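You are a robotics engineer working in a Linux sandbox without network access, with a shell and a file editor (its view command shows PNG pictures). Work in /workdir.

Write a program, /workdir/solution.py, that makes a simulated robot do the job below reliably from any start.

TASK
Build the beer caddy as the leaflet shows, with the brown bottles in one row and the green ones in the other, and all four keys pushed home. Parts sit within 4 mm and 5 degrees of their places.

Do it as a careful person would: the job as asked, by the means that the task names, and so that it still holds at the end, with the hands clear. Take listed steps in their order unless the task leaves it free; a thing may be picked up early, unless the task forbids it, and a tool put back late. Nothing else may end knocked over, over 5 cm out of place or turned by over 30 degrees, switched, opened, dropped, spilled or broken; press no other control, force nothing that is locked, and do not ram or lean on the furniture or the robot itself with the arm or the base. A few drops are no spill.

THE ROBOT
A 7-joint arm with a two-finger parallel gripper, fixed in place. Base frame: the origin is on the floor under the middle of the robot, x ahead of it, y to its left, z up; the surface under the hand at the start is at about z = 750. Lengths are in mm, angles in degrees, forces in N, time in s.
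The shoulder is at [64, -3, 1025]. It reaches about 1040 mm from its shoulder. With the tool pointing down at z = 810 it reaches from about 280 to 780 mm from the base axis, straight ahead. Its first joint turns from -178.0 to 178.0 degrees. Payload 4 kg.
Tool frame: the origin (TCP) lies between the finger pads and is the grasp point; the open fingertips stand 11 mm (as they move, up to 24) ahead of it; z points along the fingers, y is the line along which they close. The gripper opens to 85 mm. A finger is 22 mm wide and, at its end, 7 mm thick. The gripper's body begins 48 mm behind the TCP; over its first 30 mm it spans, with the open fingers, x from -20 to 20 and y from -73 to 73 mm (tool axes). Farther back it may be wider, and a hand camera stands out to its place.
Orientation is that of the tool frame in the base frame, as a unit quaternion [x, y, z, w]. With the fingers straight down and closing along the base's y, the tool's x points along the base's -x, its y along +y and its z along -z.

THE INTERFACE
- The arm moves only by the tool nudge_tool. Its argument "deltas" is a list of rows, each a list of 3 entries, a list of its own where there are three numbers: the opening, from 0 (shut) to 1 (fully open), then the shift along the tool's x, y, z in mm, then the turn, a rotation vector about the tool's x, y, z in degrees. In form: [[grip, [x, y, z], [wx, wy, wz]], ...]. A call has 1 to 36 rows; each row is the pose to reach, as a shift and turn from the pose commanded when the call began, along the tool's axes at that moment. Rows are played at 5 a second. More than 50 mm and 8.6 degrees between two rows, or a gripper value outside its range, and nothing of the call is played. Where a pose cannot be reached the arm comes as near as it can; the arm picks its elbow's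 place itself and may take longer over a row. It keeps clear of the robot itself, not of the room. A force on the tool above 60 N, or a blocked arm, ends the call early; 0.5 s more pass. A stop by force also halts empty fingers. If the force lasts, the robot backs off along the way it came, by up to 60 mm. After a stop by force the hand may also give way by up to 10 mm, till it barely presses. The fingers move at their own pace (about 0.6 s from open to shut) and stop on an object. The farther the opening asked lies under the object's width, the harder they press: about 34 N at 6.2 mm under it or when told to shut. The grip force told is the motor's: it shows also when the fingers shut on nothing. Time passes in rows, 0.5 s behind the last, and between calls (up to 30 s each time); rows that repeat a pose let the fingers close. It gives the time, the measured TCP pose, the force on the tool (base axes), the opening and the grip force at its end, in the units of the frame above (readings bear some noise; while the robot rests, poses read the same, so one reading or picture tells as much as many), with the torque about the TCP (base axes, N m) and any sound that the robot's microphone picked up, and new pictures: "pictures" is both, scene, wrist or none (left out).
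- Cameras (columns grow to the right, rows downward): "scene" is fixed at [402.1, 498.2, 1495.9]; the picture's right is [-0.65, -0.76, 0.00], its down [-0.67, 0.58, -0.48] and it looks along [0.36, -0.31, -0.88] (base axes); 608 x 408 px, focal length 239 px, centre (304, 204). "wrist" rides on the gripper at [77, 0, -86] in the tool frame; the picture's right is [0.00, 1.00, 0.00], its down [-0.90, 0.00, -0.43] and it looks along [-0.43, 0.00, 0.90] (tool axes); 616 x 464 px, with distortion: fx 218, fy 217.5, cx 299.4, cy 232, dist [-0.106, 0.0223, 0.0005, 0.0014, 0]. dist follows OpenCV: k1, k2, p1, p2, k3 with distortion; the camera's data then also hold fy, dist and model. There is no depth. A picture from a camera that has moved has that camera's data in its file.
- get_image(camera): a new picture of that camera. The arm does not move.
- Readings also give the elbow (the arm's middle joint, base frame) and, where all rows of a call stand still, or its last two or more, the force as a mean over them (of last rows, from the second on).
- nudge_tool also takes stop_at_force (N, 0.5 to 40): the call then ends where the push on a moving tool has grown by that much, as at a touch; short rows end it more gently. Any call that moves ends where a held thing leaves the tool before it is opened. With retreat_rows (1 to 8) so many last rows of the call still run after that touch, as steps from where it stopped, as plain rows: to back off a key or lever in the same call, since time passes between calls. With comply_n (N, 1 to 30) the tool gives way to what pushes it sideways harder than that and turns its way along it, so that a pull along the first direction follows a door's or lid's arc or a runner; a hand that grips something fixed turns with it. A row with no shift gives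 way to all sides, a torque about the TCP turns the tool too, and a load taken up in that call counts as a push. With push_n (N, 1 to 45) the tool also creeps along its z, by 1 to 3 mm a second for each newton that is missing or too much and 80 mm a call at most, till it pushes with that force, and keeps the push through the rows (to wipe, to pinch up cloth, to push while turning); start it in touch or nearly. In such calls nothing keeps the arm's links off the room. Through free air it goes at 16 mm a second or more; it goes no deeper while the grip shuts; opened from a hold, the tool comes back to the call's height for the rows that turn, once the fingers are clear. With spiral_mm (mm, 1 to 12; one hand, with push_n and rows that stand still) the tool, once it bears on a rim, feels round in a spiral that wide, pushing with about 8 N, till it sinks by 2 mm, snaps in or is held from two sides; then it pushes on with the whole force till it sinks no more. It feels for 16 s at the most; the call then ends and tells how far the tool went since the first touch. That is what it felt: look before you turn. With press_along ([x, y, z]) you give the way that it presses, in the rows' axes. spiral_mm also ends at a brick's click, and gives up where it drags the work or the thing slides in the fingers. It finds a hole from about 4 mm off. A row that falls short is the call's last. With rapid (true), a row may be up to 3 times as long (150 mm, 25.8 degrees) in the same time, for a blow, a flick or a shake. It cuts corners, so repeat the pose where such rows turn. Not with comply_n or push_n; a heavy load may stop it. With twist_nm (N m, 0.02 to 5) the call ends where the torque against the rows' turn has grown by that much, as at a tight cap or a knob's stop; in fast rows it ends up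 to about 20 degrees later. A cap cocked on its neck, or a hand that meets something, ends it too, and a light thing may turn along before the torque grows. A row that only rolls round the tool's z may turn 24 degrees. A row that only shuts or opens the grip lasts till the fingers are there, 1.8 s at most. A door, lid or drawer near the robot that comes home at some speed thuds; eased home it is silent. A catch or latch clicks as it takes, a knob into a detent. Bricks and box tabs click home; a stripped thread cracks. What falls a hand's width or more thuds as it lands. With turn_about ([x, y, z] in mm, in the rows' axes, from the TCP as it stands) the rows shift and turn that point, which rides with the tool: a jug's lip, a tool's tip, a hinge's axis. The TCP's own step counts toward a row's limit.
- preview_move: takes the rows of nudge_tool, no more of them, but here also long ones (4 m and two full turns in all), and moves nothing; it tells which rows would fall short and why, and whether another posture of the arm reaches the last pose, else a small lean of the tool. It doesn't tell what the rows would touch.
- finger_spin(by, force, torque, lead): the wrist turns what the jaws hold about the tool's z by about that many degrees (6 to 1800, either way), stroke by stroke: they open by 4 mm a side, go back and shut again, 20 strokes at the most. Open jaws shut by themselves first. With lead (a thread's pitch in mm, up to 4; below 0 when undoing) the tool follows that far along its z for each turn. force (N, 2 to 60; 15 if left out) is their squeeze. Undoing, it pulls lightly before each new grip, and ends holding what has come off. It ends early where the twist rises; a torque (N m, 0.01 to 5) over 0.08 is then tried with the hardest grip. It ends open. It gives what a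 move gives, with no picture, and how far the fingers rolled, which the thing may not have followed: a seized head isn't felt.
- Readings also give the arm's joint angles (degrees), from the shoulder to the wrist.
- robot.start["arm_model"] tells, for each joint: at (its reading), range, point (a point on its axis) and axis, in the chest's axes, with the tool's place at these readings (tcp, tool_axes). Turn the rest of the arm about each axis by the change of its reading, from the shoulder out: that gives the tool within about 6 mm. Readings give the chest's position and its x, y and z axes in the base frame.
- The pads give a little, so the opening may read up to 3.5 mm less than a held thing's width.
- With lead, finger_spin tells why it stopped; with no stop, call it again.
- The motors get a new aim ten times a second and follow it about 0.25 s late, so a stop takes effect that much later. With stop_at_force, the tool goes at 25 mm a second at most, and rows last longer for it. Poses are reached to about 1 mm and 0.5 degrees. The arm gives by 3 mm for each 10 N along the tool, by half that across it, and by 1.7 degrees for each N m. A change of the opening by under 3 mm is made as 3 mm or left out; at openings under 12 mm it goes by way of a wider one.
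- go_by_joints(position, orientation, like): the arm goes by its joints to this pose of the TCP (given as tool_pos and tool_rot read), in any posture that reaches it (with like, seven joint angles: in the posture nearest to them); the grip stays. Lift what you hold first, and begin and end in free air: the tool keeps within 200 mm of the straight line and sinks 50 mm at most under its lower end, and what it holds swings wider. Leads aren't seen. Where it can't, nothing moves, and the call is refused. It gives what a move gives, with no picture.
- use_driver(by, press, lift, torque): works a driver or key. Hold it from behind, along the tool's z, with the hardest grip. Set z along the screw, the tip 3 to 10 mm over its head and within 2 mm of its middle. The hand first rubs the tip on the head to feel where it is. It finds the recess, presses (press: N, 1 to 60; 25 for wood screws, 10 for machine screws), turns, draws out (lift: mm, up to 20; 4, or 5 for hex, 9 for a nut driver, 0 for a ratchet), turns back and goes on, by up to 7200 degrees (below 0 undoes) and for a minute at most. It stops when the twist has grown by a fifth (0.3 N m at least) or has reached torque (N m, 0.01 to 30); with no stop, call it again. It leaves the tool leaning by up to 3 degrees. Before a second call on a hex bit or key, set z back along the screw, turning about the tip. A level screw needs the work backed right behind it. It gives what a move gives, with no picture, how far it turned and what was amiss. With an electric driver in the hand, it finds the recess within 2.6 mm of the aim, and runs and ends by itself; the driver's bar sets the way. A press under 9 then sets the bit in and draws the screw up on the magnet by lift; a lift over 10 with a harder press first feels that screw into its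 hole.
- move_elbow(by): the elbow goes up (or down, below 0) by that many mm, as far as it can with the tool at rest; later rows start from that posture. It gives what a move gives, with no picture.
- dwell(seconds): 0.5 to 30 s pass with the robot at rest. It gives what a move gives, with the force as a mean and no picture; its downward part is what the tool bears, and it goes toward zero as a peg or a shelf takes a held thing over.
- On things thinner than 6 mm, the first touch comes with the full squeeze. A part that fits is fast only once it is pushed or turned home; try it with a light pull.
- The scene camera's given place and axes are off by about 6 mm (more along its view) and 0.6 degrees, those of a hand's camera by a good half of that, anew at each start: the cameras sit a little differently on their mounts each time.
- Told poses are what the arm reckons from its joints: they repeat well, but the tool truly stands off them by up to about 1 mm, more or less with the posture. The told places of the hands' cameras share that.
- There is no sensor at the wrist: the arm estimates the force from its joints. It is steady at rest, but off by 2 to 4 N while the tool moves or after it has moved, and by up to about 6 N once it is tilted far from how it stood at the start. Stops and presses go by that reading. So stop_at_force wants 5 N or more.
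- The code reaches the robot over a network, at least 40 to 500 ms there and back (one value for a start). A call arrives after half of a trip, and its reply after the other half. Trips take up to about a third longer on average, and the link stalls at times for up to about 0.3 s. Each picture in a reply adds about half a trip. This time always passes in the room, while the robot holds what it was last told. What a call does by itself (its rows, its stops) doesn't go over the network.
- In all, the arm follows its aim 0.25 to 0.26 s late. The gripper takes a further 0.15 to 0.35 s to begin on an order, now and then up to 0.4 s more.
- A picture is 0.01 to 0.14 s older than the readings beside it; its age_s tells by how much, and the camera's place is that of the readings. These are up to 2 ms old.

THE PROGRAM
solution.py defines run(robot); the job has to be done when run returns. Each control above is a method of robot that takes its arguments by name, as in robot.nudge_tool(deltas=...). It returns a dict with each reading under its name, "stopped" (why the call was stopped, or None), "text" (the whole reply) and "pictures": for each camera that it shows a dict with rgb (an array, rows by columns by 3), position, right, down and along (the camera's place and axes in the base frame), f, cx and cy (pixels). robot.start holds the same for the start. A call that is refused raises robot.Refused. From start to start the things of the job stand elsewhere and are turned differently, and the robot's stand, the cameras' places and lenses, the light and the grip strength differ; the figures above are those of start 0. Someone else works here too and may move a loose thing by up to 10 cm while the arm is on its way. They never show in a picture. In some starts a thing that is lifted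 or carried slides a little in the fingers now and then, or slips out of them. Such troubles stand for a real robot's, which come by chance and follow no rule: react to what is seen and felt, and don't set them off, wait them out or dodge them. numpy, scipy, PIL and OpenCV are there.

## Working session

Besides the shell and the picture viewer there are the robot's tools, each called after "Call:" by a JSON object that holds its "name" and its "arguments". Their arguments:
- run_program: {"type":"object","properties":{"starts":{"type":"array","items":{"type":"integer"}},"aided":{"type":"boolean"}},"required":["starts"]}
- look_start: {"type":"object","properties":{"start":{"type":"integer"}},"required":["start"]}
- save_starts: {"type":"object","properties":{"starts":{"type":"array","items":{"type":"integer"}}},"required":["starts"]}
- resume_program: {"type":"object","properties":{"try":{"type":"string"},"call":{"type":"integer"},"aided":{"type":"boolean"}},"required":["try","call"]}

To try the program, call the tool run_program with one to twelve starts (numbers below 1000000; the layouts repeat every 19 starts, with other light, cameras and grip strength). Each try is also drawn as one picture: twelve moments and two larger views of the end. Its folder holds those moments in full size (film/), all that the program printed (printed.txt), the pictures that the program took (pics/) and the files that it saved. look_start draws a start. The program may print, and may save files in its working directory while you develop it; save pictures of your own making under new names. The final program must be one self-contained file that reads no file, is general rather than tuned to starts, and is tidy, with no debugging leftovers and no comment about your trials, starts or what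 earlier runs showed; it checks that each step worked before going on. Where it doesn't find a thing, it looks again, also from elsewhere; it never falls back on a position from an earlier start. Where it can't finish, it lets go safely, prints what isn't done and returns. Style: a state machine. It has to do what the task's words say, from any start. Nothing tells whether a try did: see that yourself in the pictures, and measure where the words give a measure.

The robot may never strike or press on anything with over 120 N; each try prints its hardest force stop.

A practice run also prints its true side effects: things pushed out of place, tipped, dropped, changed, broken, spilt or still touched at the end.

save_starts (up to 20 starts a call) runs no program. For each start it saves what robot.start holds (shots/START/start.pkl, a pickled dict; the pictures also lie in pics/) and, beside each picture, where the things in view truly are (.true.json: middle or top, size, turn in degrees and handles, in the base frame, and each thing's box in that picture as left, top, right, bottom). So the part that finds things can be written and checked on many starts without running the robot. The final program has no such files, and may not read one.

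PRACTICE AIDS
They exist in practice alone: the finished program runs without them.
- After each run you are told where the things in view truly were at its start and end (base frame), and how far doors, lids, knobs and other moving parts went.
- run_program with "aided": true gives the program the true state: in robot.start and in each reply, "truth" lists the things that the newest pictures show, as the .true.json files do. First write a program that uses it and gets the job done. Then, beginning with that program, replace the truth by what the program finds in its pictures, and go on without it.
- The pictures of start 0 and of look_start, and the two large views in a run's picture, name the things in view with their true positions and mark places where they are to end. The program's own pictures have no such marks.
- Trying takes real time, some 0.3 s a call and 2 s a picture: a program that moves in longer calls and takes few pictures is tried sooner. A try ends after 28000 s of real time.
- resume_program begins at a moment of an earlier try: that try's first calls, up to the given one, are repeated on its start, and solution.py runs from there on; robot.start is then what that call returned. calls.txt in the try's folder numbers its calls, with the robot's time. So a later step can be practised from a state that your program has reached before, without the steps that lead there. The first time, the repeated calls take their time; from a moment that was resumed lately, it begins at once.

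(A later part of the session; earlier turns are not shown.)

```bash
cd /workdir; sed -n 331,600p src/e_find.py
```

```text
        points, ways = shape.edges(carry(inv(held), eye))
        points, ways = carry(held, points), ways @ held[:3, :3].T
        pixels = view.pixels(carry(view.tool, points))
        along = view.pixels(carry(view.tool, points + ways)) - pixels
        level = np.abs(along[:, 0]) > np.abs(along[:, 1])
        kept = ~shape.hides(carry(inv(held), eye), carry(inv(held), points)) & ~fingers(width + 1).hides(eye, points)
        lengthwise = kept & ~level & view.frames(pixels) & view.past_palm(points)
        every = 1 + lengthwise.sum() // 70
        kept = kept & level | lengthwise & (np.cumsum(lengthwise) % every == 0)
        weights = shape.spacing * np.where(level, 5.5 / width, 0.085 * every * norm(along))
        self.points, ways, self.level, weights = points[kept], ways[kept], level[kept], weights[kept]

        shown = ~np.any([body.hides(carry(inv(T), view.eye), carry(inv(T) @ view.tool, self.points)) for body, T in others], 0)
        self.weights = weights * shown
        offset = self.locate(view, box(*[np.arange(-2, 2.1, 0.4)] * 2, np.arange(-1, 1.1, 0.2)),
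                             lambda moves: 0.5 * norm(moves / (0.9, 0.9, 0.4)) ** 2)[0]
        self.play = self.pose(offset * (0, 1, 0, 1, 0, 1))
        points = carry(view.tool @ self.pose(offset), self.points)
        pixels, _, contrast = find_edges(view, points, ways @ view.tool[:3, :3].T, 1.5)
        shown &= view.frames(pixels) & view.past_palm(carry(inv(view.tool), points))
        clear = shown & (contrast > 7)
        points[clear] = (view.eye + view.rays(pixels) * norm(points - view.eye)[:, None])[clear]
        self.points, self.weights = carry(inv(view.tool), points), weights * np.select([clear, shown], [1, 0.4], 0.7)

    def note_down(self, view):
        self.downs.append(np.arctan2(-view.tool[2, 0], -view.tool[2, 2]))

    def pose(self, values):
        return self.pivot @ screw(values) @ inv(self.pivot)

    def locate(self, view, moves, cost):
        """Breeds the likeliest values from a list of moves between the pads, each of which has its cost. Returns them
        with the share of the edges that the picture bears out."""
        def agreement(values, which=slice(None)):
            points = carry_all(self.pivot @ poses_from(values) @ inv(self.pivot), self.points[which])
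            pixels = view.pixels(carry(view.tool, points))
            weights = self.weights[which] * (view.frames(pixels) & view.past_palm(points))
            return np.sum(weights * (view.on_edge(pixels, self.level[which]) - 0.45), 1), weights.sum(1)

        chance, jitter = np.random.default_rng(len(self.downs)), np.array([0.5, 0.7, 0.7, 0.2, 0.4, 0.3])
        first = np.zeros((len(moves), 6))
        first[:, ::2] = moves
        values = first = first[np.argsort(cost(moves) - agreement(first, self.level)[0])[:400]]
        merits = np.full(len(values), -np.inf)
        for keep, scale in ((400, 1), (200, 0.5), (100, 0.4), (40, 0.3), (1, 0.15)):
            tried = chance.choice(first if scale >= 0.5 else values, 1200)
            tried[:, 1::2] = chance.choice(values[:20], 1200)[:, 1::2]
            tried += scale * jitter * chance.standard_normal(tried.shape)
            values = np.vstack([values, tried])
            merits = np.r_[merits, agreement(tried)[0] - cost(tried[:, ::2]) - 0.5 * norm((tried / jitter)[:, 1::2]) ** 2]
            best = np.argsort(-merits)[:keep]
            values, merits = values[best], merits[best]
        score, weight = agreement(values)
        return values[0], 0.45 + score[0] / (weight[0] + 1)

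    def follow(self, view):
        """How the part has moved since the last look, whether that was a slide, and the share of its edges that the
        picture bears out. A slide goes downward, as that was at some time since the part was taken."""
        self.note_down(view)
        low, high = min(self.downs), max(self.downs)

        def cost(moves):
            length, way, swivel = norm(moves[:, :2]), np.arctan2(*moves.T[:2]), moves[:, 2] / self.looseness
            aside = length * np.sin(np.minimum(np.abs(way - np.clip(way, low, high)), np.pi / 2))
            return 1.7 * np.log1p((length ** 2 + swivel ** 2) / 0.3) + 0.5 * (aside / (0.4 + 0.07 * length)) ** 2 + swivel ** 2 / 50

        length, way, swivel = box(np.arange(0, 26, 0.6), np.linspace(low, high, 1 + int((high - low) / 0.2)),
                                  np.arange(-8 * self.looseness, 8 * self.looseness, 0.4)).T
        before = self.values
        moves = np.vstack([np.c_[length * np.sin(way), length * np.cos(way), swivel], [before[::2]] * 30])
        self.values, share = self.locate(view, moves, lambda moves: np.minimum(cost(moves - before[::2]), cost(moves) + 2))
        slid = norm((self.values - before)[::2]) > 1.2
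        if not slid:
            self.values[::2] = before[::2]
        return self.pose(self.values) @ inv(self.pose(before)), slid, share


def fit_with_caddy(views, world, thing, place, leeway, starts=((0, 0, 0, 0, 0, 0),), pushes=(), sways=()):
    """Fits six values of a part, whose pose is place(values, view, caddy, sway), together with the caddy's pose, the
    handle's sway and the lean of each end. Of several starts for the part, and for how far the caddy or the
    handle was pushed along its length, the one that the pictures bear out best wins."""
    built = [t for t in world.built() if t is not thing and t.kind not in BOTTLES]
    ends, others = world.built(end_kind), world.bodies(built + [thing])

    def caddy(values):
        return levelled(world.floor.pose) @ flat(*values[6:10]), world.sway + values[10]

    def layout(values, view):
        pose, sway = caddy(values)
        leans = {end: turn(x=lean) for end, lean in zip(ends, values[11:])}
        return [(thing.shape, place(values[:6], view, pose, sway))] + [
            (t.shape, pose @ swayed(t.seat, sway) @ leans.get(t, np.eye(4))) for t in built]

    def fit_from(part, push=0, sway=0):
        start = np.r_[part, push, 0, 0, 0, sway, np.zeros(len(ends))]
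        fit = fit_edges(views, lambda values, view: layout(values + start, view),
                        np.r_[leeway, 3, 3, 0.5, 1.5, 2, [0.3] * len(ends)], (6, 4, 3, 2, 2), others)
        fit.values = fit.values + start
        fit.caddy, fit.sway = caddy(fit.values)
        fit.merit -= (5 + norm(start)) * start.any()
        return fit

    fits = [fit_from(start) for start in starts] + [fit_from(starts[0], push) for push in pushes]
    if any(t.kind is handle_kind for t in built):
        fits += [fit_from(starts[0], 0, sway) for sway in sways]
    return max(fits, key=lambda fit: fit.merit)


def fit_hold(view, world, thing, held, leeway, pushes=()):
    """Fits a part's pose in the hand, close to where it is thought to be."""
    fit = fit_with_caddy([view], world, thing, lambda values, *_: view.tool @ screw(values) @ held,
                         leeway * np.array([1.5, 0.3, 1.2, 0.2, 0.6, 0.3]), pushes=pushes, sways=(3, -3, *pushes))
    fit.held = screw(fit.values[:6]) @ held
    return fit


def fit_seat(views, world, thing, along):
    """Fits how far a part is off its seat, in the caddy's axes; it may have stopped short on its way along a direction.
    The fit's `error` is that as a share of what the task allows."""
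    def place(values, _, caddy, sway):
        seat = swayed(thing.seat, world.sway if thing.kind is handle_kind else sway)
        pivot = shift(*carry(seat, thing.shape.centre))
        return caddy @ pivot @ screw(values) @ inv(pivot) @ seat

    shortfalls = (0, 3, -3, 6, -6, 10, -10) if thing.kind is handle_kind else (0, 4, 8, 14, 22, 30)
    starts = [np.r_[-short * along, 0, 0, 0] for short in shortfalls]
    starts += [np.array([0, -12.5 * side, -2.5, 27 * side, 0, 0]) for side in (1, -1) if thing.kind is long_kind]
    fit = fit_with_caddy(views, world, thing, place, (2, 2, 2, 1.5, 1.5, 1.5), starts, sways=(3, -3, 6, -6, 9, -9))
    fit.pose = place(fit.values[:6], None, fit.caddy, fit.sway)
    fit.error = max(norm(fit.values[:3]) / 4, norm(fit.values[3:6]) / 5)
    if thing.kind is handle_kind:
        fit.error = max(norm(fit.values[1:3]) / 4, norm(fit.values[3:6]) / 3)
    return fit


def locate_caddy(chart, world):
    """Finds what is built so far, where it was or elsewhere."""
    placed = [(t.shape, swayed(t.seat, world.sway)) for t in world.built() if t.kind not in BOTTLES]
    others, before = world.bodies(world.things), levelled(world.floor.pose)
    pattern = outline_pattern("wood", alone(FLOOR), 25, TABLE) if len(placed) < 5 else []
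    for z in (100, 200) if len(placed) > 1 else ():
        pattern += outline_pattern("bright", [(END, t.seat) for t in world.built(end_kind)], z, TABLE, 25)
    spots = chart.peaks(pattern, np.arange(0, 360 if len(placed) == 2 else 180, 4), 3)
    starts = [before] + [flat(x, y, TABLE, yaw + spin) for _, x, y, yaw in spots for spin in (0, 180)]
    fits = [fit_pose(chart.views, placed, T, level_leeway(4, 3), others, (8, 6, 4, 3, 2)) for T in starts
            if len(placed) == 1 or abs(wrap(yaw_of(T) - yaw_of(before))) < 90]
    best = max(fits, key=lambda fit: fit.share)
    if best.share > 0.3:
        world.set_caddy(min((best.pose @ spin for spin in floor_kind.symmetries),
                            key=lambda T: abs(wrap(yaw_of(T) - yaw_of(before)))))
    return best.share > 0.3


def refit_board(views, world, shape, pose):
    """The pose of the rack or the tray, which may have been pushed a little."""
    others = [body for body in world.bodies() if body[0] is not shape]
    fits = [fit_pose(views, alone(shape), pose @ shift(x, y), level_leeway(3, 1.5), others, (4, 3, 2))
            for x, y in ((0, 0), (0, 7), (0, -7), (0, 14), (0, -14), (10, 0), (-10, 0))]
    best = max(fits, key=lambda fit: fit.merit)
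    return best.pose if best.share > 0.4 else pose


def fit_panel(views, world, thing, poses):
    """The best fit of a panel or the handle from some poses. Its `score` also asks that it rests on something, and
    lies in nothing."""
    others, fits = world.bodies([thing]), []
    space = Space(others)
    for pose in poses:
        fit = fit_pose(views, alone(thing.shape), pose, [5] * 6, others)
        gap = space.clearance(carry(fit.pose, thing.shape.surface), 20)
        core = carry(fit.pose, thing.kind.marks[0][1])
        sunk = np.any([shape.distance(carry(back, core)) < -1 for shape, back in space.bodies], 0).mean()
        fit.score = (fit.share - 0.4) * np.sqrt(fit.count / max(fit.share, 0.01)) / 10 - 0.02 * max(0, abs(gap) - 2) - 3 * sunk
        fits.append(fit)
    return max(fits, key=lambda fit: fit.score)


def colour_views(views, world, thing):
    """The views without the room round the table, and without what might be taken for a panel."""
    colours = thing.kind.marks[0][0], "pale" * (thing.kind is end_kind)
    alike = [t for t in world.things if t.kind in BOTTLES + (floor_kind,) or t.kind.marks[0][0] in colours]
    masked = [(t.shape, t.pose) for t in alike if t is not thing] + [(LEAFLET, world.leaflet)] * (world.leaflet is not None)
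    top = world.table.corners * (1, 1, 0) + TABLE * UP
    return [view.ignoring(masked, [(t.shape, t.pose) for t in world.things if t not in alike], top) for view in views]


def panel_starts(views, world, thing):
    """Some poses in which a panel's outline has its colour: near its last pose, and where most of that colour is."""
    kind, views, chance = thing.kind, colour_views(views, world, thing), np.random.default_rng(len(views))
    chart, peaks, spots = Chart(views, thing.middle[:2] - 350, thing.middle[:2] + 350, 5.0), [], []
    for z in TABLE + np.arange(10, 100, 20):
        pattern = [(kind.marks[0][0], z, 1.0, np.vstack([circle(8, 0), circle(20, 0)]))]
        peaks += [(score, np.array([x, y, z])) for score, x, y, _ in chart.peaks(pattern, count=4, apart=80)]
    for _, spot in sorted(peaks, key=lambda peak: -peak[0]):
        if len(spots) < 3 and world.table.distance(spot[None])[0] < 0 and all(norm(spot - other) > 70 for other in spots):
            spots.append(spot)

    centred, count = shift(*-kind.shape.centre), 1500
    groups = [(thing.middle, thing.pose @ inv(centred) @ poses_from(chance.normal(0, (20, 25, 8, 25, 3, 6), (count, 6))))]
    for spot in spots:
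        places = spot + chance.normal(0, (0.2, 0.2, 0.1), (count, 3)) * kind.shape.radius
        groups.append((spot, poses_from(np.c_[places, Rotation.random(count, 0).as_rotvec(degrees=True)])))
    offers, starts = [], []
    for spot, middles in groups:
        near, tried = [view for view in views if view.frames(view.pixels(spot))], middles @ centred
        for pose in tried[np.argsort(-likeness(near, kind, tried))[:3]] if near else ():
            offers.append(settle(near, kind, settle(near, kind, pose, [10] * 6, 100)[1], [4] * 6, 100)[1])
    for pose in sorted(offers, key=lambda pose: -likeness(views, kind, pose)[0]):
        if len(starts) < 5 and all(apart(kind.shape, pose, other) > 8 for other in starts):
            starts.append(pose)
    return starts


def find_panel(views, world, thing):
    """The best fit of a loose panel or of the handle, wherever it has come to lie."""
    def polished(fit):
        better = fit_panel(views, world, thing, [fit.pose @ change for change in changes])
        return polished(better) if better.score > fit.score + 0.05 else better

    middle, top = shift(*thing.shape.centre), shift(z=thing.shape.high[2])
    rolls = [middle @ turn(x=roll) @ inv(middle) for roll in ((0, 45, 90, 135) if thing.kind is handle_kind else (0, 180))]
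    changes = (rolls + [shift(x=side * x) for x in range(6, 43, 6) for side in (1, -1)] + [shift(z=8), shift(z=-8)]
               + [edge @ turn(x=lean) @ inv(edge) for edge in (np.eye(4), top) for lean in (8, -8, 16, -16)])
    best = polished(fit_panel(views, world, thing, [thing.pose]))
    if best.share < 0.78 or best.score < 1:
        starts = [best.pose] + [pose @ roll for pose in panel_starts(views, world, thing) for roll in rolls]
        starts += [thing.pose @ shift(y=y) @ turn(x=lean) for y in range(-36, 37, 8) for lean in (0, 20, -20)]
        best = polished(fit_panel(views, world, thing, starts))
    best.pose = max(best.pose, world.lowered(thing.shape, best.pose), key=lambda pose: pose[2, 3])
    return best


def check_panels(views, world, handled):
    """Finds the rack, the tray and the loose panels anew. Returns the panels that may not be as they were, which
    goes for the part that was `handled` last."""
    rack, tray = refit_board(views, world, RACK, world.rack), refit_board(views, world, TRAY, world.tray)
    for thing in world.panels():
        if not thing.strayed:
            thing.pose = (tray @ inv(world.tray) if thing.kind is handle_kind else rack @ inv(world.rack)) @ thing.pose
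    world.rack, world.tray = rack, tray
    strays = []
    for thing in sorted(world.panels(), key=lambda t: t is not handled):
        level = fit_pose(views, alone(thing.shape), thing.pose, level_leeway(2, 0.5), world.bodies([thing]), (3, 2, 2))
        free = fit_panel(views, world, thing, [thing.pose])
        if thing is handled or level.share < 0.52 or free.share > level.share + 0.08 and apart(thing.shape, free.pose, thing.pose) > 7:
            fit = find_panel(views, world, thing)
            if thing is handled or fit.score > 0.6:
                thing.pose, thing.strayed = fit.pose, True
                strays.append(thing)
    return strays


def take_stock(chart, world):
    """Finds the loose bottles and keys anew. One that is where it was stays the same thing."""
    def enter(kind, poses):
        for pose in poses:
            thing = Thing(kind, pose)
            thing = next((t for t in before if t.kind is kind and norm(t.middle - thing.middle) < 5), thing)
            thing.pose = pose
            world.things.append(thing)

    before = world.small()
    world.things = [t for t in world.things if t not in before]
    for kind in BOTTLES:
        enter(kind, find_bottles(chart, world, kind, 3 - len(world.built(kind))))
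    hiding = [(t.shape, t.pose) for t in world.things if t.kind in BOTTLES]
    hiding += [(LEAFLET, world.leaflet)] * (world.leaflet is not None)
    uncovered = Chart([view.ignoring(hiding) for view in chart.views])
    enter(key_kind, find_keys(uncovered, world, 4 - len(world.built(key_kind)), [t.pose for t in before if t.kind is key_kind]))
```

```bash
cd /workdir; cat src/f_arm.py; cat dbg.py drop.py mk.sh mkd.sh rs.sh d.sh t.sh
```

```text
# ---------------------------------------------------------------- the arm

SHOULDER = np.array([60.0, 0.0, 1025.0])
UPPER_ARM, FOREARM, HAND_LENGTH = 420.8, 314.3, 309.5
ROLL_LIMIT = 168.0
FULL_OPENING = 85.0


def joint_angles(T):
    """The joint angles of the elbow-up arm at a tool pose, and the room that it has to its reach (about degrees)."""
    wrist = T[:3, 3] - HAND_LENGTH * T[:3, 2] - SHOULDER
    reach = min((norm(wrist) - 242) / 2, (722 - norm(wrist)) / 2, (norm(wrist[:2]) - 150) / 2)
    span = np.clip(norm(wrist), 242, 722)
    bend = np.arccos((span ** 2 - UPPER_ARM ** 2 - FOREARM ** 2) / (2 * UPPER_ARM * FOREARM))
    lean = np.arccos(wrist[2] / norm(wrist)) - np.arcsin(FOREARM * np.sin(bend) / span)
    R = (turn(z=bearing(wrist)) @ turn(y=np.degrees(lean + bend)))[:3, :3].T @ T[:3, :3] * (-1, -1, 1)
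    return np.degrees([np.arctan2(wrist[1], wrist[0]), lean, 0.0, bend, -np.arctan2(R[1, 2], R[0, 2]),
                       np.arccos(np.clip(R[2, 2], -1, 1)), -np.arctan2(R[2, 1], -R[2, 0])]), reach


def posture(T):
    """For the elbow-up arm at a tool pose: room to its limits (about degrees), the last joint's angle, the elbow."""
    (swing, lean, _, _, twist, nod, roll), reach = joint_angles(T)
    swing, lean = np.radians([swing, lean])
    elbow = SHOULDER + UPPER_ARM * np.array([np.sin(lean) * np.cos(swing), np.sin(lean) * np.sin(swing), np.cos(lean)])
    return min(reach, 140 - abs(twist), nod - 10, 114 - nod), roll, elbow


def reach_room(poses, roll=None):
    """The least room to the arm's limits along some poses. Given the last joint's angle now, the first pose is the
    present one, and the way is only asked not to lead farther beyond a limit than that is."""
    least, allowance = 99.0, None
    for T in poses:
        room, angle, _ = posture(T)
        start = roll is not None and allowance is None
        roll = angle if roll is None else roll + wrap(angle - roll)
        rooms = np.array([room, ROLL_LIMIT - abs(roll)])
        if allowance is None:
            allowance = np.maximum(0.0, 6.0 - rooms) * start
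        least = min(least, np.min(rooms + allowance))
        if least < 0:
            break
    return least


def blend(A, B, fractions, winding=0):
    """Poses between A and B. The turn about the upright takes `winding` extra rounds."""
    change = Rotation.from_matrix(B[:3, :3] @ A[:3, :3].T).as_quat()
    roll = wrap(2 * np.degrees(np.arctan2(change[2], change[3]))) + 360 * winding
    rest = unscrew(inv(turn(z=roll) @ A) @ B)[3:]
    poses = []
    for f in fractions:
        T = turn(z=roll * f) @ A @ turn(*rest * f)
        T[:3, 3] = A[:3, 3] + f * (B[:3, 3] - A[:3, 3])
        poses.append(T)
    return poses


def leg(A, B, step=40.0, winding=0, degrees=8.0):
    """Evenly spaced poses from A (left out) to B, no farther apart than a row may be."""
    probe = blend(A, B, (0.0, 0.01), winding)
    angle = 100 * norm(unscrew(inv(probe[0]) @ probe[1])[3:])
    count = max(1, int(np.ceil(max(norm(B[:3, 3] - A[:3, 3]) / step, angle / degrees) - 1e-6)))
    return blend(A, B, np.arange(1, count + 1) / count, winding)


def chain(poses, step):
    return poses[:1] + [T for A, B in zip(poses, poses[1:]) for T in leg(A, B, step)]


class Arm:
    """Moves the tool to poses in the base frame, and keeps the newest readings.

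    Rows count from the commanded pose, which the robot doesn't tell; `aim` is a running estimate of it.
    """

    def __init__(self, robot):
        self.robot, self.camera = robot, Camera()
        self.opening = FULL_OPENING
        self.read(robot.start)
        self.forget_aim()
        self.camera.place = inv(self.pose) @ self.view().told

    def read(self, reply):
        self.reply = reply
        self.pose = shift(*reply["tool_pos"])
        self.pose[:3, :3] = Rotation.from_quat(reply["tool_rot"]).as_matrix()
        self.force = np.array(reply["ft_force"], float)
        self.width = float(reply["gripper_width"])
        self.roll = float(reply["joint angles"][-1])

    def forget_aim(self):
        self.aim, self.doubt = self.pose.copy(), np.array([3.0, 0.4]) ** 2

    def learn_aim(self):
        """Draws the estimate toward the measured pose; for a tool that touches nothing."""
        gain = self.doubt / (self.doubt + np.array([0.4, 0.08]) ** 2)
        self.aim = self.aim @ screw(np.repeat(gain, 3) * unscrew(inv(self.aim) @ self.pose))
        self.doubt = (1 - gain) * self.doubt + np.array([0.15, 0.02]) ** 2

    def play(self, poses, opening=None, free=False, **options):
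        """Plays the poses as rows. Returns False if the arm was stopped or fell short."""
        if opening is not None:
            self.opening = float(np.clip(opening, 0, FULL_OPENING))
        for first in range(0, len(poses), 36):
            batch = poses[first:first + 36]
            rows = [unscrew(inv(self.aim) @ T) for T in batch]
            self.read(self.robot.nudge_tool(
                deltas=[[self.opening / FULL_OPENING, row[:3].tolist(), row[3:].tolist()] for row in rows],
                pictures="none", **options))
            self.fell_short = "out of reach" in self.reply["text"]
            if self.reply["stopped"] or self.fell_short:
                self.forget_aim()
                return False
            self.doubt[0] += self.doubt[1] * np.radians(norm(rows[-1][:3])) ** 2
            self.aim = batch[-1].copy()
        if free:
            self.learn_aim()
        return True

    def move(self, *goals, step=40.0, **options):
        return self.play(chain([self.aim, *goals], step)[1:] + [goals[-1]], **options)

    def lift_elbow(self):
        """The elbow sinks sideways as the hand rolls; this brings it back up."""
        sag = posture(self.pose)[2][2] - self.reply["elbow"][2]
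        if sag > 35:
            self.read(self.robot.move_elbow(by=float(sag)))
            self.doubt += np.array([0.7, 0.1]) ** 2
            self.learn_aim()

    def twisted(self):
        """Whether the upper arm is bent back over the first joint, or the wrist is flipped; both limit the reach."""
        angles = self.reply["joint angles"]
        return abs(wrap(angles[0] - joint_angles(self.pose)[0][0])) > 75 or angles[5] < 0

    def untwist(self, height):
        goal = hand_pose((*self.aim[:2, 3] * 480 / norm(self.aim[:2, 3]), height), bearing(self.aim[:3, 3]) - 90)
        self.read(self.robot.go_by_joints(position=goal[:3, 3].tolist(), like=joint_angles(goal)[0].tolist(),
                                          orientation=Rotation.from_matrix(goal[:3, :3]).as_quat().tolist()))
        self.forget_aim()

    def give(self, force):
        """How far the arm gives way to a force."""
        along = self.pose[:3, 2]
        return 0.15 * (force + along * (along @ force))

    def grip(self, opening):
        self.play([self.aim], opening)
        self.doubt[0] += 1.0

    def view(self):
        return View(self.robot.get_image(camera="wrist")["pictures"]["wrist"], self.camera, self.pose.copy(), self.width)


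# ================= dev only
import pickle as _pk, time as _time, os as _os, traceback as _tb, io as _io
np.set_printoptions(precision=1, suppress=True, linewidth=200)
RESUME = None
STOP = None
_G = globals()
_LOG = []
def _registry():
    reg = {}
    for n, v in list(_G.items()):
        if isinstance(v, (Shape, Kind)) or (isinstance(v, type) and v.__module__ == Job.__module__): reg[n] = v
        if isinstance(v, Kind):
            for i, g in enumerate(v.grasps): reg['%s#%d' % (n, i)] = g
    return reg
_REG = _registry(); _IDS = {id(v): n for n, v in _REG.items()}
class _P(_pk.Pickler):
    def persistent_id(self, o):
        if isinstance(o, _Robot): return 'robot'
        if isinstance(o, View): return 'none'
        return _IDS.get(id(o))
class _U(_pk.Unpickler):
    def persistent_load(self, n): return _R[0] if n == 'robot' else None if n == 'none' else _REG[n]
_R = [None]; _J = [None]; _SEEN = set()
class _Robot:
    def __init__(s, r, n=0): s.r, s.n, s.start, s.Refused, s.truth, s.t = r, n, r.start, r.Refused, None, 0
    def __getattr__(s, name):
        f = getattr(s.r, name)
        def call(**k):
            out = f(**k); s.n += 1; s.t = out.get('time', s.t)
            if 'truth' in out and name == 'get_image': s.truth = out['truth']
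            if name == 'move_elbow': _F.write('   #%d rows elbow %.0f p %s q %s\n' % (s.n, k['by'], np.array(out['tool_pos']), np.round(out['joint angles']).astype(int)))
            if name == 'nudge_tool':
                extra = {a: b for a, b in out.items() if not a.startswith('joints allow') and a not in ('stops so far', 'mean force', 'stopped', 'text', 'time', 'tool_pos', 'tool_rot', 'ft_force', 'ft_torque', 'gripper_width', 'finger_force', 'joint angles', 'elbow', 'chest position', 'chest axes', 'pictures', 'truth')}
                _F.write('   #%d rows %d sf %s p %s F %s w %.1f q %s\n' % (s.n, len(k['deltas']), k.get('stop_at_force'), np.array(out['tool_pos']), np.array(out['ft_force']), out['gripper_width'], np.round(out['joint angles']).astype(int)))
                if out['stopped'] or extra: _say('   #%d STOP' % s.n, (out['stopped'] or '')[:60], {a: b for a, b in extra.items() if a not in (out['stopped'] or '')} or '', np.array(out['ft_force']))
            return out
        return call
_F = open('detail.txt', 'w', buffering=1)
def _say(*a):
    _F.write(' '.join(map(str, a)) + '\n')
def _truth(kind, pose):
    tr = _R[0].truth
    if not tr: return ''
    tr = tr['things'] if isinstance(tr, dict) else tr
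    c = carry(pose, kind.shape.centre); word = {'brown bottle': 'amber', 'green bottle': 'bottle'}.get(kind.name, kind.name)
    m = [t for t in tr if word in t['name'] and 'centre' in t]
    if not m: return 'T?'
    t = min(m, key=lambda t: norm(t['centre'] - c))
    if kind in BOTTLES and norm(t['centre'] - c) > 45: return 'T?'
    return 'T-est %s yaw %s tilt %s/%.1f' % ((t['centre'] - c) @ pose[:3, :3], '-' if kind in BOTTLES else '%.1f' % wrap(t['yaw'] - yaw_of(pose), 90), t['tilt'], tilt_of(pose))
_view0 = Arm.view
def _view(self):
    v = _view0(self); v.n = _R[0].n; job = _J[0]; tr = _R[0].truth
    if tr and job and job.world.site is not None:
        mine = [carry(v.tool @ job.held if job.held is not None and t is job.transfer.thing else t.pose, t.shape.centre) for t in job.world.things]
        for t in (tr['things'] if isinstance(tr, dict) else tr):
            if 'centre' in t and any(k in t['name'] for k in ('caddy', 'divider', 'key', 'ale bottle')) and norm(np.array(mine) - t['centre']).min() > 4 and (t['name'], tuple(t['centre'])) not in _SEEN:
                _SEEN.add((t['name'], tuple(t['centre']))); _say('   UNEXPECTED', t['name'], t['centre'], 'yaw', t['yaw'], 'tilt', t['tilt'], 'off %.0f' % norm(np.array(mine) - t['centre']).min())
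    return v
Arm.view = _view
def _rec(name, views, things):
    _LOG.append(dict(name=name, views=[(v.n, v.tool, v.opening) for v in views], told=[v.told[:3,3] for v in views], mount=views[0].camera.mount, gains=views[0].camera.gains, things=[(_IDS[id(s)], T) for s, T in things]))
    return '[%d] %s pic %s' % (len(_LOG) - 1, name, views[-1].n)
def _wrap(name, report):
    f = _G[name]
    def g(*a, **k):
        t = _time.process_time(); r = f(*a, **k)
        try: _say('  ', report(r, *a, **k), '(%.1fs)' % (_time.process_time() - t))
        except Exception: _say(_tb.format_exc())
        return r
    _G[name] = g
_wrap('refit', lambda f, views, w, th: '%s %s d %s sh %.2f n %d %s' % (_rec('refit', views, [(th.shape, f.pose)] + w.bodies([th])), th.kind.name, f.values, f.share, f.count, _truth(th.kind, f.pose)))
_wrap('fit_hold', lambda f, v, w, th, held, *a: '%s xzp %s cad %s sh %.2f n %d sup %.2f %s | %s' % (_rec('hold', [v], [(th.shape, v.tool @ f.held)] + [(t.shape, f.caddy @ swayed(t.seat, f.sway)) for t in w.built() if t is not th]), f.values[[0, 2, 4]], f.values[6:11], f.share, f.count, f.support, _truth(th.kind, v.tool @ f.held), _truth(floor_kind, f.caddy).split(' yaw')[0]))
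_follow0 = Sighting.follow
def _follow(s, v):
    t = _time.process_time(); r = _follow0(s, v); job = _J[0]; kind = job.transfer.thing.kind; P = v.tool @ r[0] @ job.held
    out = _rec('slide', [v], [(kind.shape, P)]); _LOG[-1].update(held=job.held, width=job.transfer.grasp.width)
    _say('  ', '%s %s y %.1f sh %.2f n %d %s (%.1fs)' % (out, 'SLID %s' % s.values[::2] if r[1] else 'still', s.values[1], r[2], len(s.points), _truth(kind, P), _time.process_time() - t)); return r
Sighting.follow = _follow
_wrap('find_panel', lambda f, vs, w, th: '%s %s at %s z %s sh %.2f n %d score %.2f %s' % (_rec('panel', vs, [(th.shape, f.pose)] + w.bodies([th])), th.kind.name, carry(f.pose, th.shape.centre), np.round(f.pose[2, :3] * 100), f.share, f.count, f.score, _truth(th.kind, f.pose)))
_wrap('check_panels', lambda r, vs, w, *a: 'check_panels %s' % [t.kind.name for t in r])
_fp0 = fit_panel
def fit_panel(vs, w, th, poses):
    f = _fp0(vs, w, th, poses)
    if len(vs) == 1: _say('  ', _rec('hang', vs, [(th.shape, f.pose)]), 'd', f.values, 'z', np.round(f.pose[2, :3] * 100), 'sh %.2f n %d' % (f.share, f.count), _truth(th.kind, f.pose))
    return f
_S0 = Sighting.__init__
def _S1(self, v, kind, held, width, others):
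    _S0(self, v, kind, held, width, others); _rec('sight', [v], [(kind.shape, v.tool @ held)] + others)
Sighting.__init__ = _S1
def _seat(f, w, th):
    seat = swayed(th.seat, w.sway if th.kind is handle_kind else f.sway); pv = shift(*carry(seat, th.shape.centre)); return f.caddy @ pv @ screw(f.values[:6]) @ inv(pv) @ seat
_wrap('fit_seat', lambda f, views, w, th, *a: '%s d %s cad %s sh %.2f n %d err %.2f %s' % (_rec('seat', views, [(th.shape, _seat(f, w, th))] + [(t.shape, f.caddy @ swayed(t.seat, f.sway)) for t in w.built() if t is not th]), f.values[:6], f.values[6:11], f.share, f.count, f.error, _truth(th.kind, _seat(f, w, th))))
_wrap('fit_key', lambda r, views, w, head: '%s score %.2f at %s z %s %s' % (_rec('key', views, [(KEY, r[1])]), r[0], carry(r[1], KEY.centre), np.round(r[1][2, :3] * 100), _truth(key_kind, r[1])))
_wrap('calibrate', lambda r, views, *a: 'mount %s %s' % (np.round(unscrew(views[0].camera.mount), 2).tolist(), None if r is None else (r[:2, 3], round(yaw_of(r), 2), _truth(floor_kind, r))))
_wrap('choose_site', lambda r, *a: 'site %s' % (None if r is None else (r[:2, 3], round(yaw_of(r))),))
_wrap('plan_transfer', lambda r, *a: 'plan %s' % (None if r is None else '%s: %s at %s tilt %d g%d -> %s' % (r.step.title, r.thing.kind.name, r.thing.middle, tilt_of(r.thing.pose), r.thing.kind.grasps.index(r.grasp), r.step.way[-1][:3, 3])))
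_wrap('take_stock', lambda r, ch, w: '%s %s' % (_rec('stock', ch.views, w.bodies()), ['%s %d,%d t%d' % (t.kind.name[:5], *t.middle[:2], tilt_of(t.pose)) for t in w.loose()]))
_touch0 = Job.touch
def _touch(self, *a, **k):
    r = _touch0(self, *a, **k); _say('   touch beyond %.1f' % r); return r
Job.touch = _touch
def _save(job, name):
    _os.makedirs('st', exist_ok=True)
    reply = job.arm.reply; job.arm.reply = None
    with open('st/%d_%s.pkl' % (_R[0].n, name), 'wb') as f: _P(f).dump((job, name, _R[0].n))
    job.arm.reply = reply
def _state(name):
    f = getattr(Job, name)
    def g(self, *a):
        _J[0] = self
        _say('%s  call %d t %.0f real %.0f job %d' % (name.upper(), _R[0].n, _R[0].t, _time.time() - _T0, self.done))
        if name in ('plan', 'carry', 'align', 'insert', 'recover', 'pick', 'finish', 'check'): _save(self, name)
        if STOP is not None and name == 'plan' and self.done >= STOP: return None
        try: return f(self, *a)
        except Trouble as e: _say('TROUBLE', e); raise
        except Exception: _say('TROUBLE', _tb.format_exc()); print(_tb.format_exc()[-600:]); raise
    g.__name__ = name; setattr(Job, name, g)
for _n in 'rise survey hang examine calibrate plan inspect pick carry approach align insert seat release verify straighten press recover check finish let_go'.split():
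    if hasattr(Job, _n): _state(_n)
def run(robot):
    global _T0
    _T0 = _time.time(); _R[0] = _Robot(robot)
    try:
        if RESUME:
            job, name, _R[0].n = _U(_io.BytesIO(__import__('base64').b64decode(RESUME))).load(); job.arm.read(robot.start)
            fresh = Job.__new__(Job); a0 = Arm.__init__; Arm.__init__ = lambda s, r: None; fresh.__init__(None); Arm.__init__ = a0
            for k, v in fresh.__dict__.items(): job.__dict__.setdefault(k, v)
            if name == 'plan' and job.done < 16: job.jobs = fresh.jobs
            for k, v in World().__dict__.items(): job.world.__dict__.setdefault(k, v)
            for t in job.world.things: t.__dict__.setdefault('strayed', False)
            for st in [s for j in job.jobs for s in j] + ([job.transfer.step] if job.transfer else []): st.__dict__.setdefault('rest', st.way[-1])
            job.run(getattr(job, name))
        else:
            job = Job(_R[0]); job.run(job.rise)
        print('END job', job.done, 'calls', _R[0].n, 't %.0f real %.0f' % (_R[0].t, _time.time() - _T0))
    except Exception:
        print(_tb.format_exc()[-900:])
    finally:
        _pk.dump(_LOG, open('log.pkl', 'wb'))

# ---- dev only: let parts fall once, at the lift or in the carry
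DROPS = {}
_rng = [None]; _fell = set()
def _fall(self, rows):
    t, arm = self.transfer, self.arm
    _fell.add(self.done); _say('DROP', t.thing.kind.name, 'at', carry(arm.pose @ self.held, t.thing.shape.centre))
    arm.play((rows + [rows[-1]] * 3)[:3], opening=t.grasp.width + 14); arm.grip(0)
    raise Trouble('dropped')
def _due(self, where):
    if _rng[0] is None:
        _rng[0] = np.random.default_rng(int(abs(self.world.rack[0, 3]) * 1000)); _rng.append({j: _rng[0].choice(w) for j, w in DROPS.items()}); _say('DROPS', _rng[1])
    return self.held is not None and self.transfer.step.seat is not None and self.done not in _fell and _rng[1].get(self.done) == where
_drive0, _guarded0 = Job.drive, Job.guarded
def _drive(self, rows, options):
    if _due(self, 'carry') and not options if self.world.site is not None else False:
        k = max(1, int(len(rows) * _rng[0].uniform() ** 1.5)); _drive0(self, rows[:k], options); _fall(self, rows[k - 1:])
    _drive0(self, rows, options)
def _guarded(self, *goals, **k):
    if k.get('force') == 25 and _due(self, 'lift'):
        rows = chain([self.arm.aim, *goals], 5); n = _rng[0].integers(3, len(rows)); _guarded0(self, rows[n], **k); _fall(self, rows[n:])
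    _guarded0(self, *goals, **k)
Job.drive, Job.guarded = _drive, _guarded
#!/bin/bash
# mk.sh [extra files] -> solution.py
cd /workdir; cat src/*.py "$@" > solution.py; python3 -m pyflakes solution.py 2>/dev/null; python3 -c "import ast;ast.parse(open('solution.py').read())"; wc -l solution.py
#!/bin/bash
# mkd.sh [STOP job] [resume pickle] -> dev solution.py
cd /workdir; ./mk.sh dbg.py
[ -n "$1" ] && echo "STOP = $1" >> solution.py
[ -n "$2" ] && echo "RESUME = '$(base64 -w0 $2)'" >> solution.py
true
#!/bin/bash
# rs.sh RUN[.start] CALL_STATE STOP : build for resume
cd /workdir; r=${1/./_start}; [[ $1 == *.* ]] || r="$1_*"; ./mkd.sh ${3:-None} $(ls runs/$r/st/$2*.pkl | head -1)
#!/bin/bash
# d.sh RUN [fromcall] [tocall] [v]: compact view of detail.txt
python3 - "$@" <<'P'
import sys,glob,re
f=glob.glob('/workdir/runs/%s/detail.txt'%(sys.argv[1].replace('.','_start') if '.' in sys.argv[1] else sys.argv[1]+'_*'))[0]; a=[x for x in sys.argv[2:] if x.isdigit()]
lo=int(a[0]) if a else 0; hi=int(a[1]) if len(a)>1 else 10**9; v='v' in sys.argv; n=0; pend=''
for l in open(f):
    m=re.match(r'\s+#(\d+)|[A-Z_]+  call (\d+)',l)
    if m: n=int(m.group(1) or m.group(2))
    if not lo<=n<=hi: continue
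    l=re.sub(r' +',' ',l.rstrip()).replace('[ ','[').replace(' ]',']'); l=re.sub(r' \(\d\.\ds\)','',l)
    if l.startswith(' #') and 'STOP' not in l:
        if not v: continue
        if 'q' not in sys.argv: l=l.split(' q [')[0]
    m=re.match(r'([A-Z_]+) call (\d+) t (\d+) real (\d+) job (\d+)',l)
    if m: pend+=('%s@%s(j%s) '%(m.group(1),m.group(2),m.group(5)) if m.group(1)=='PLAN' else '%s@%s '%(m.group(1).lower(),m.group(2))); continue
    print((pend+l)[:260]); pend=''
print(pend)
P
#!/bin/bash
# t.sh RUN : only the troubles of each start of a run
cd /workdir; for d in $(ls -d runs/$1_* | sort -V); do s=${d##*start}; echo "== $1.$s $(tail -1 $d/printed.txt | cut -c1-200)"; ./d.sh $1.$s 2>/dev/null | awk '/PLAN@/{match($0,/PLAN@[0-9]+\(j[0-9]+\)/); j=substr($0,RSTART,RLENGTH); p=$0; sub(/.*plan /,"",p); shown=0} /TROUBLE|UNEXPECTED|STOP|Traceback/{if(!shown){print j, substr(p,1,75); shown=1}; print "     " substr($0,1,150)}' | head -${2:-25} ; done
```

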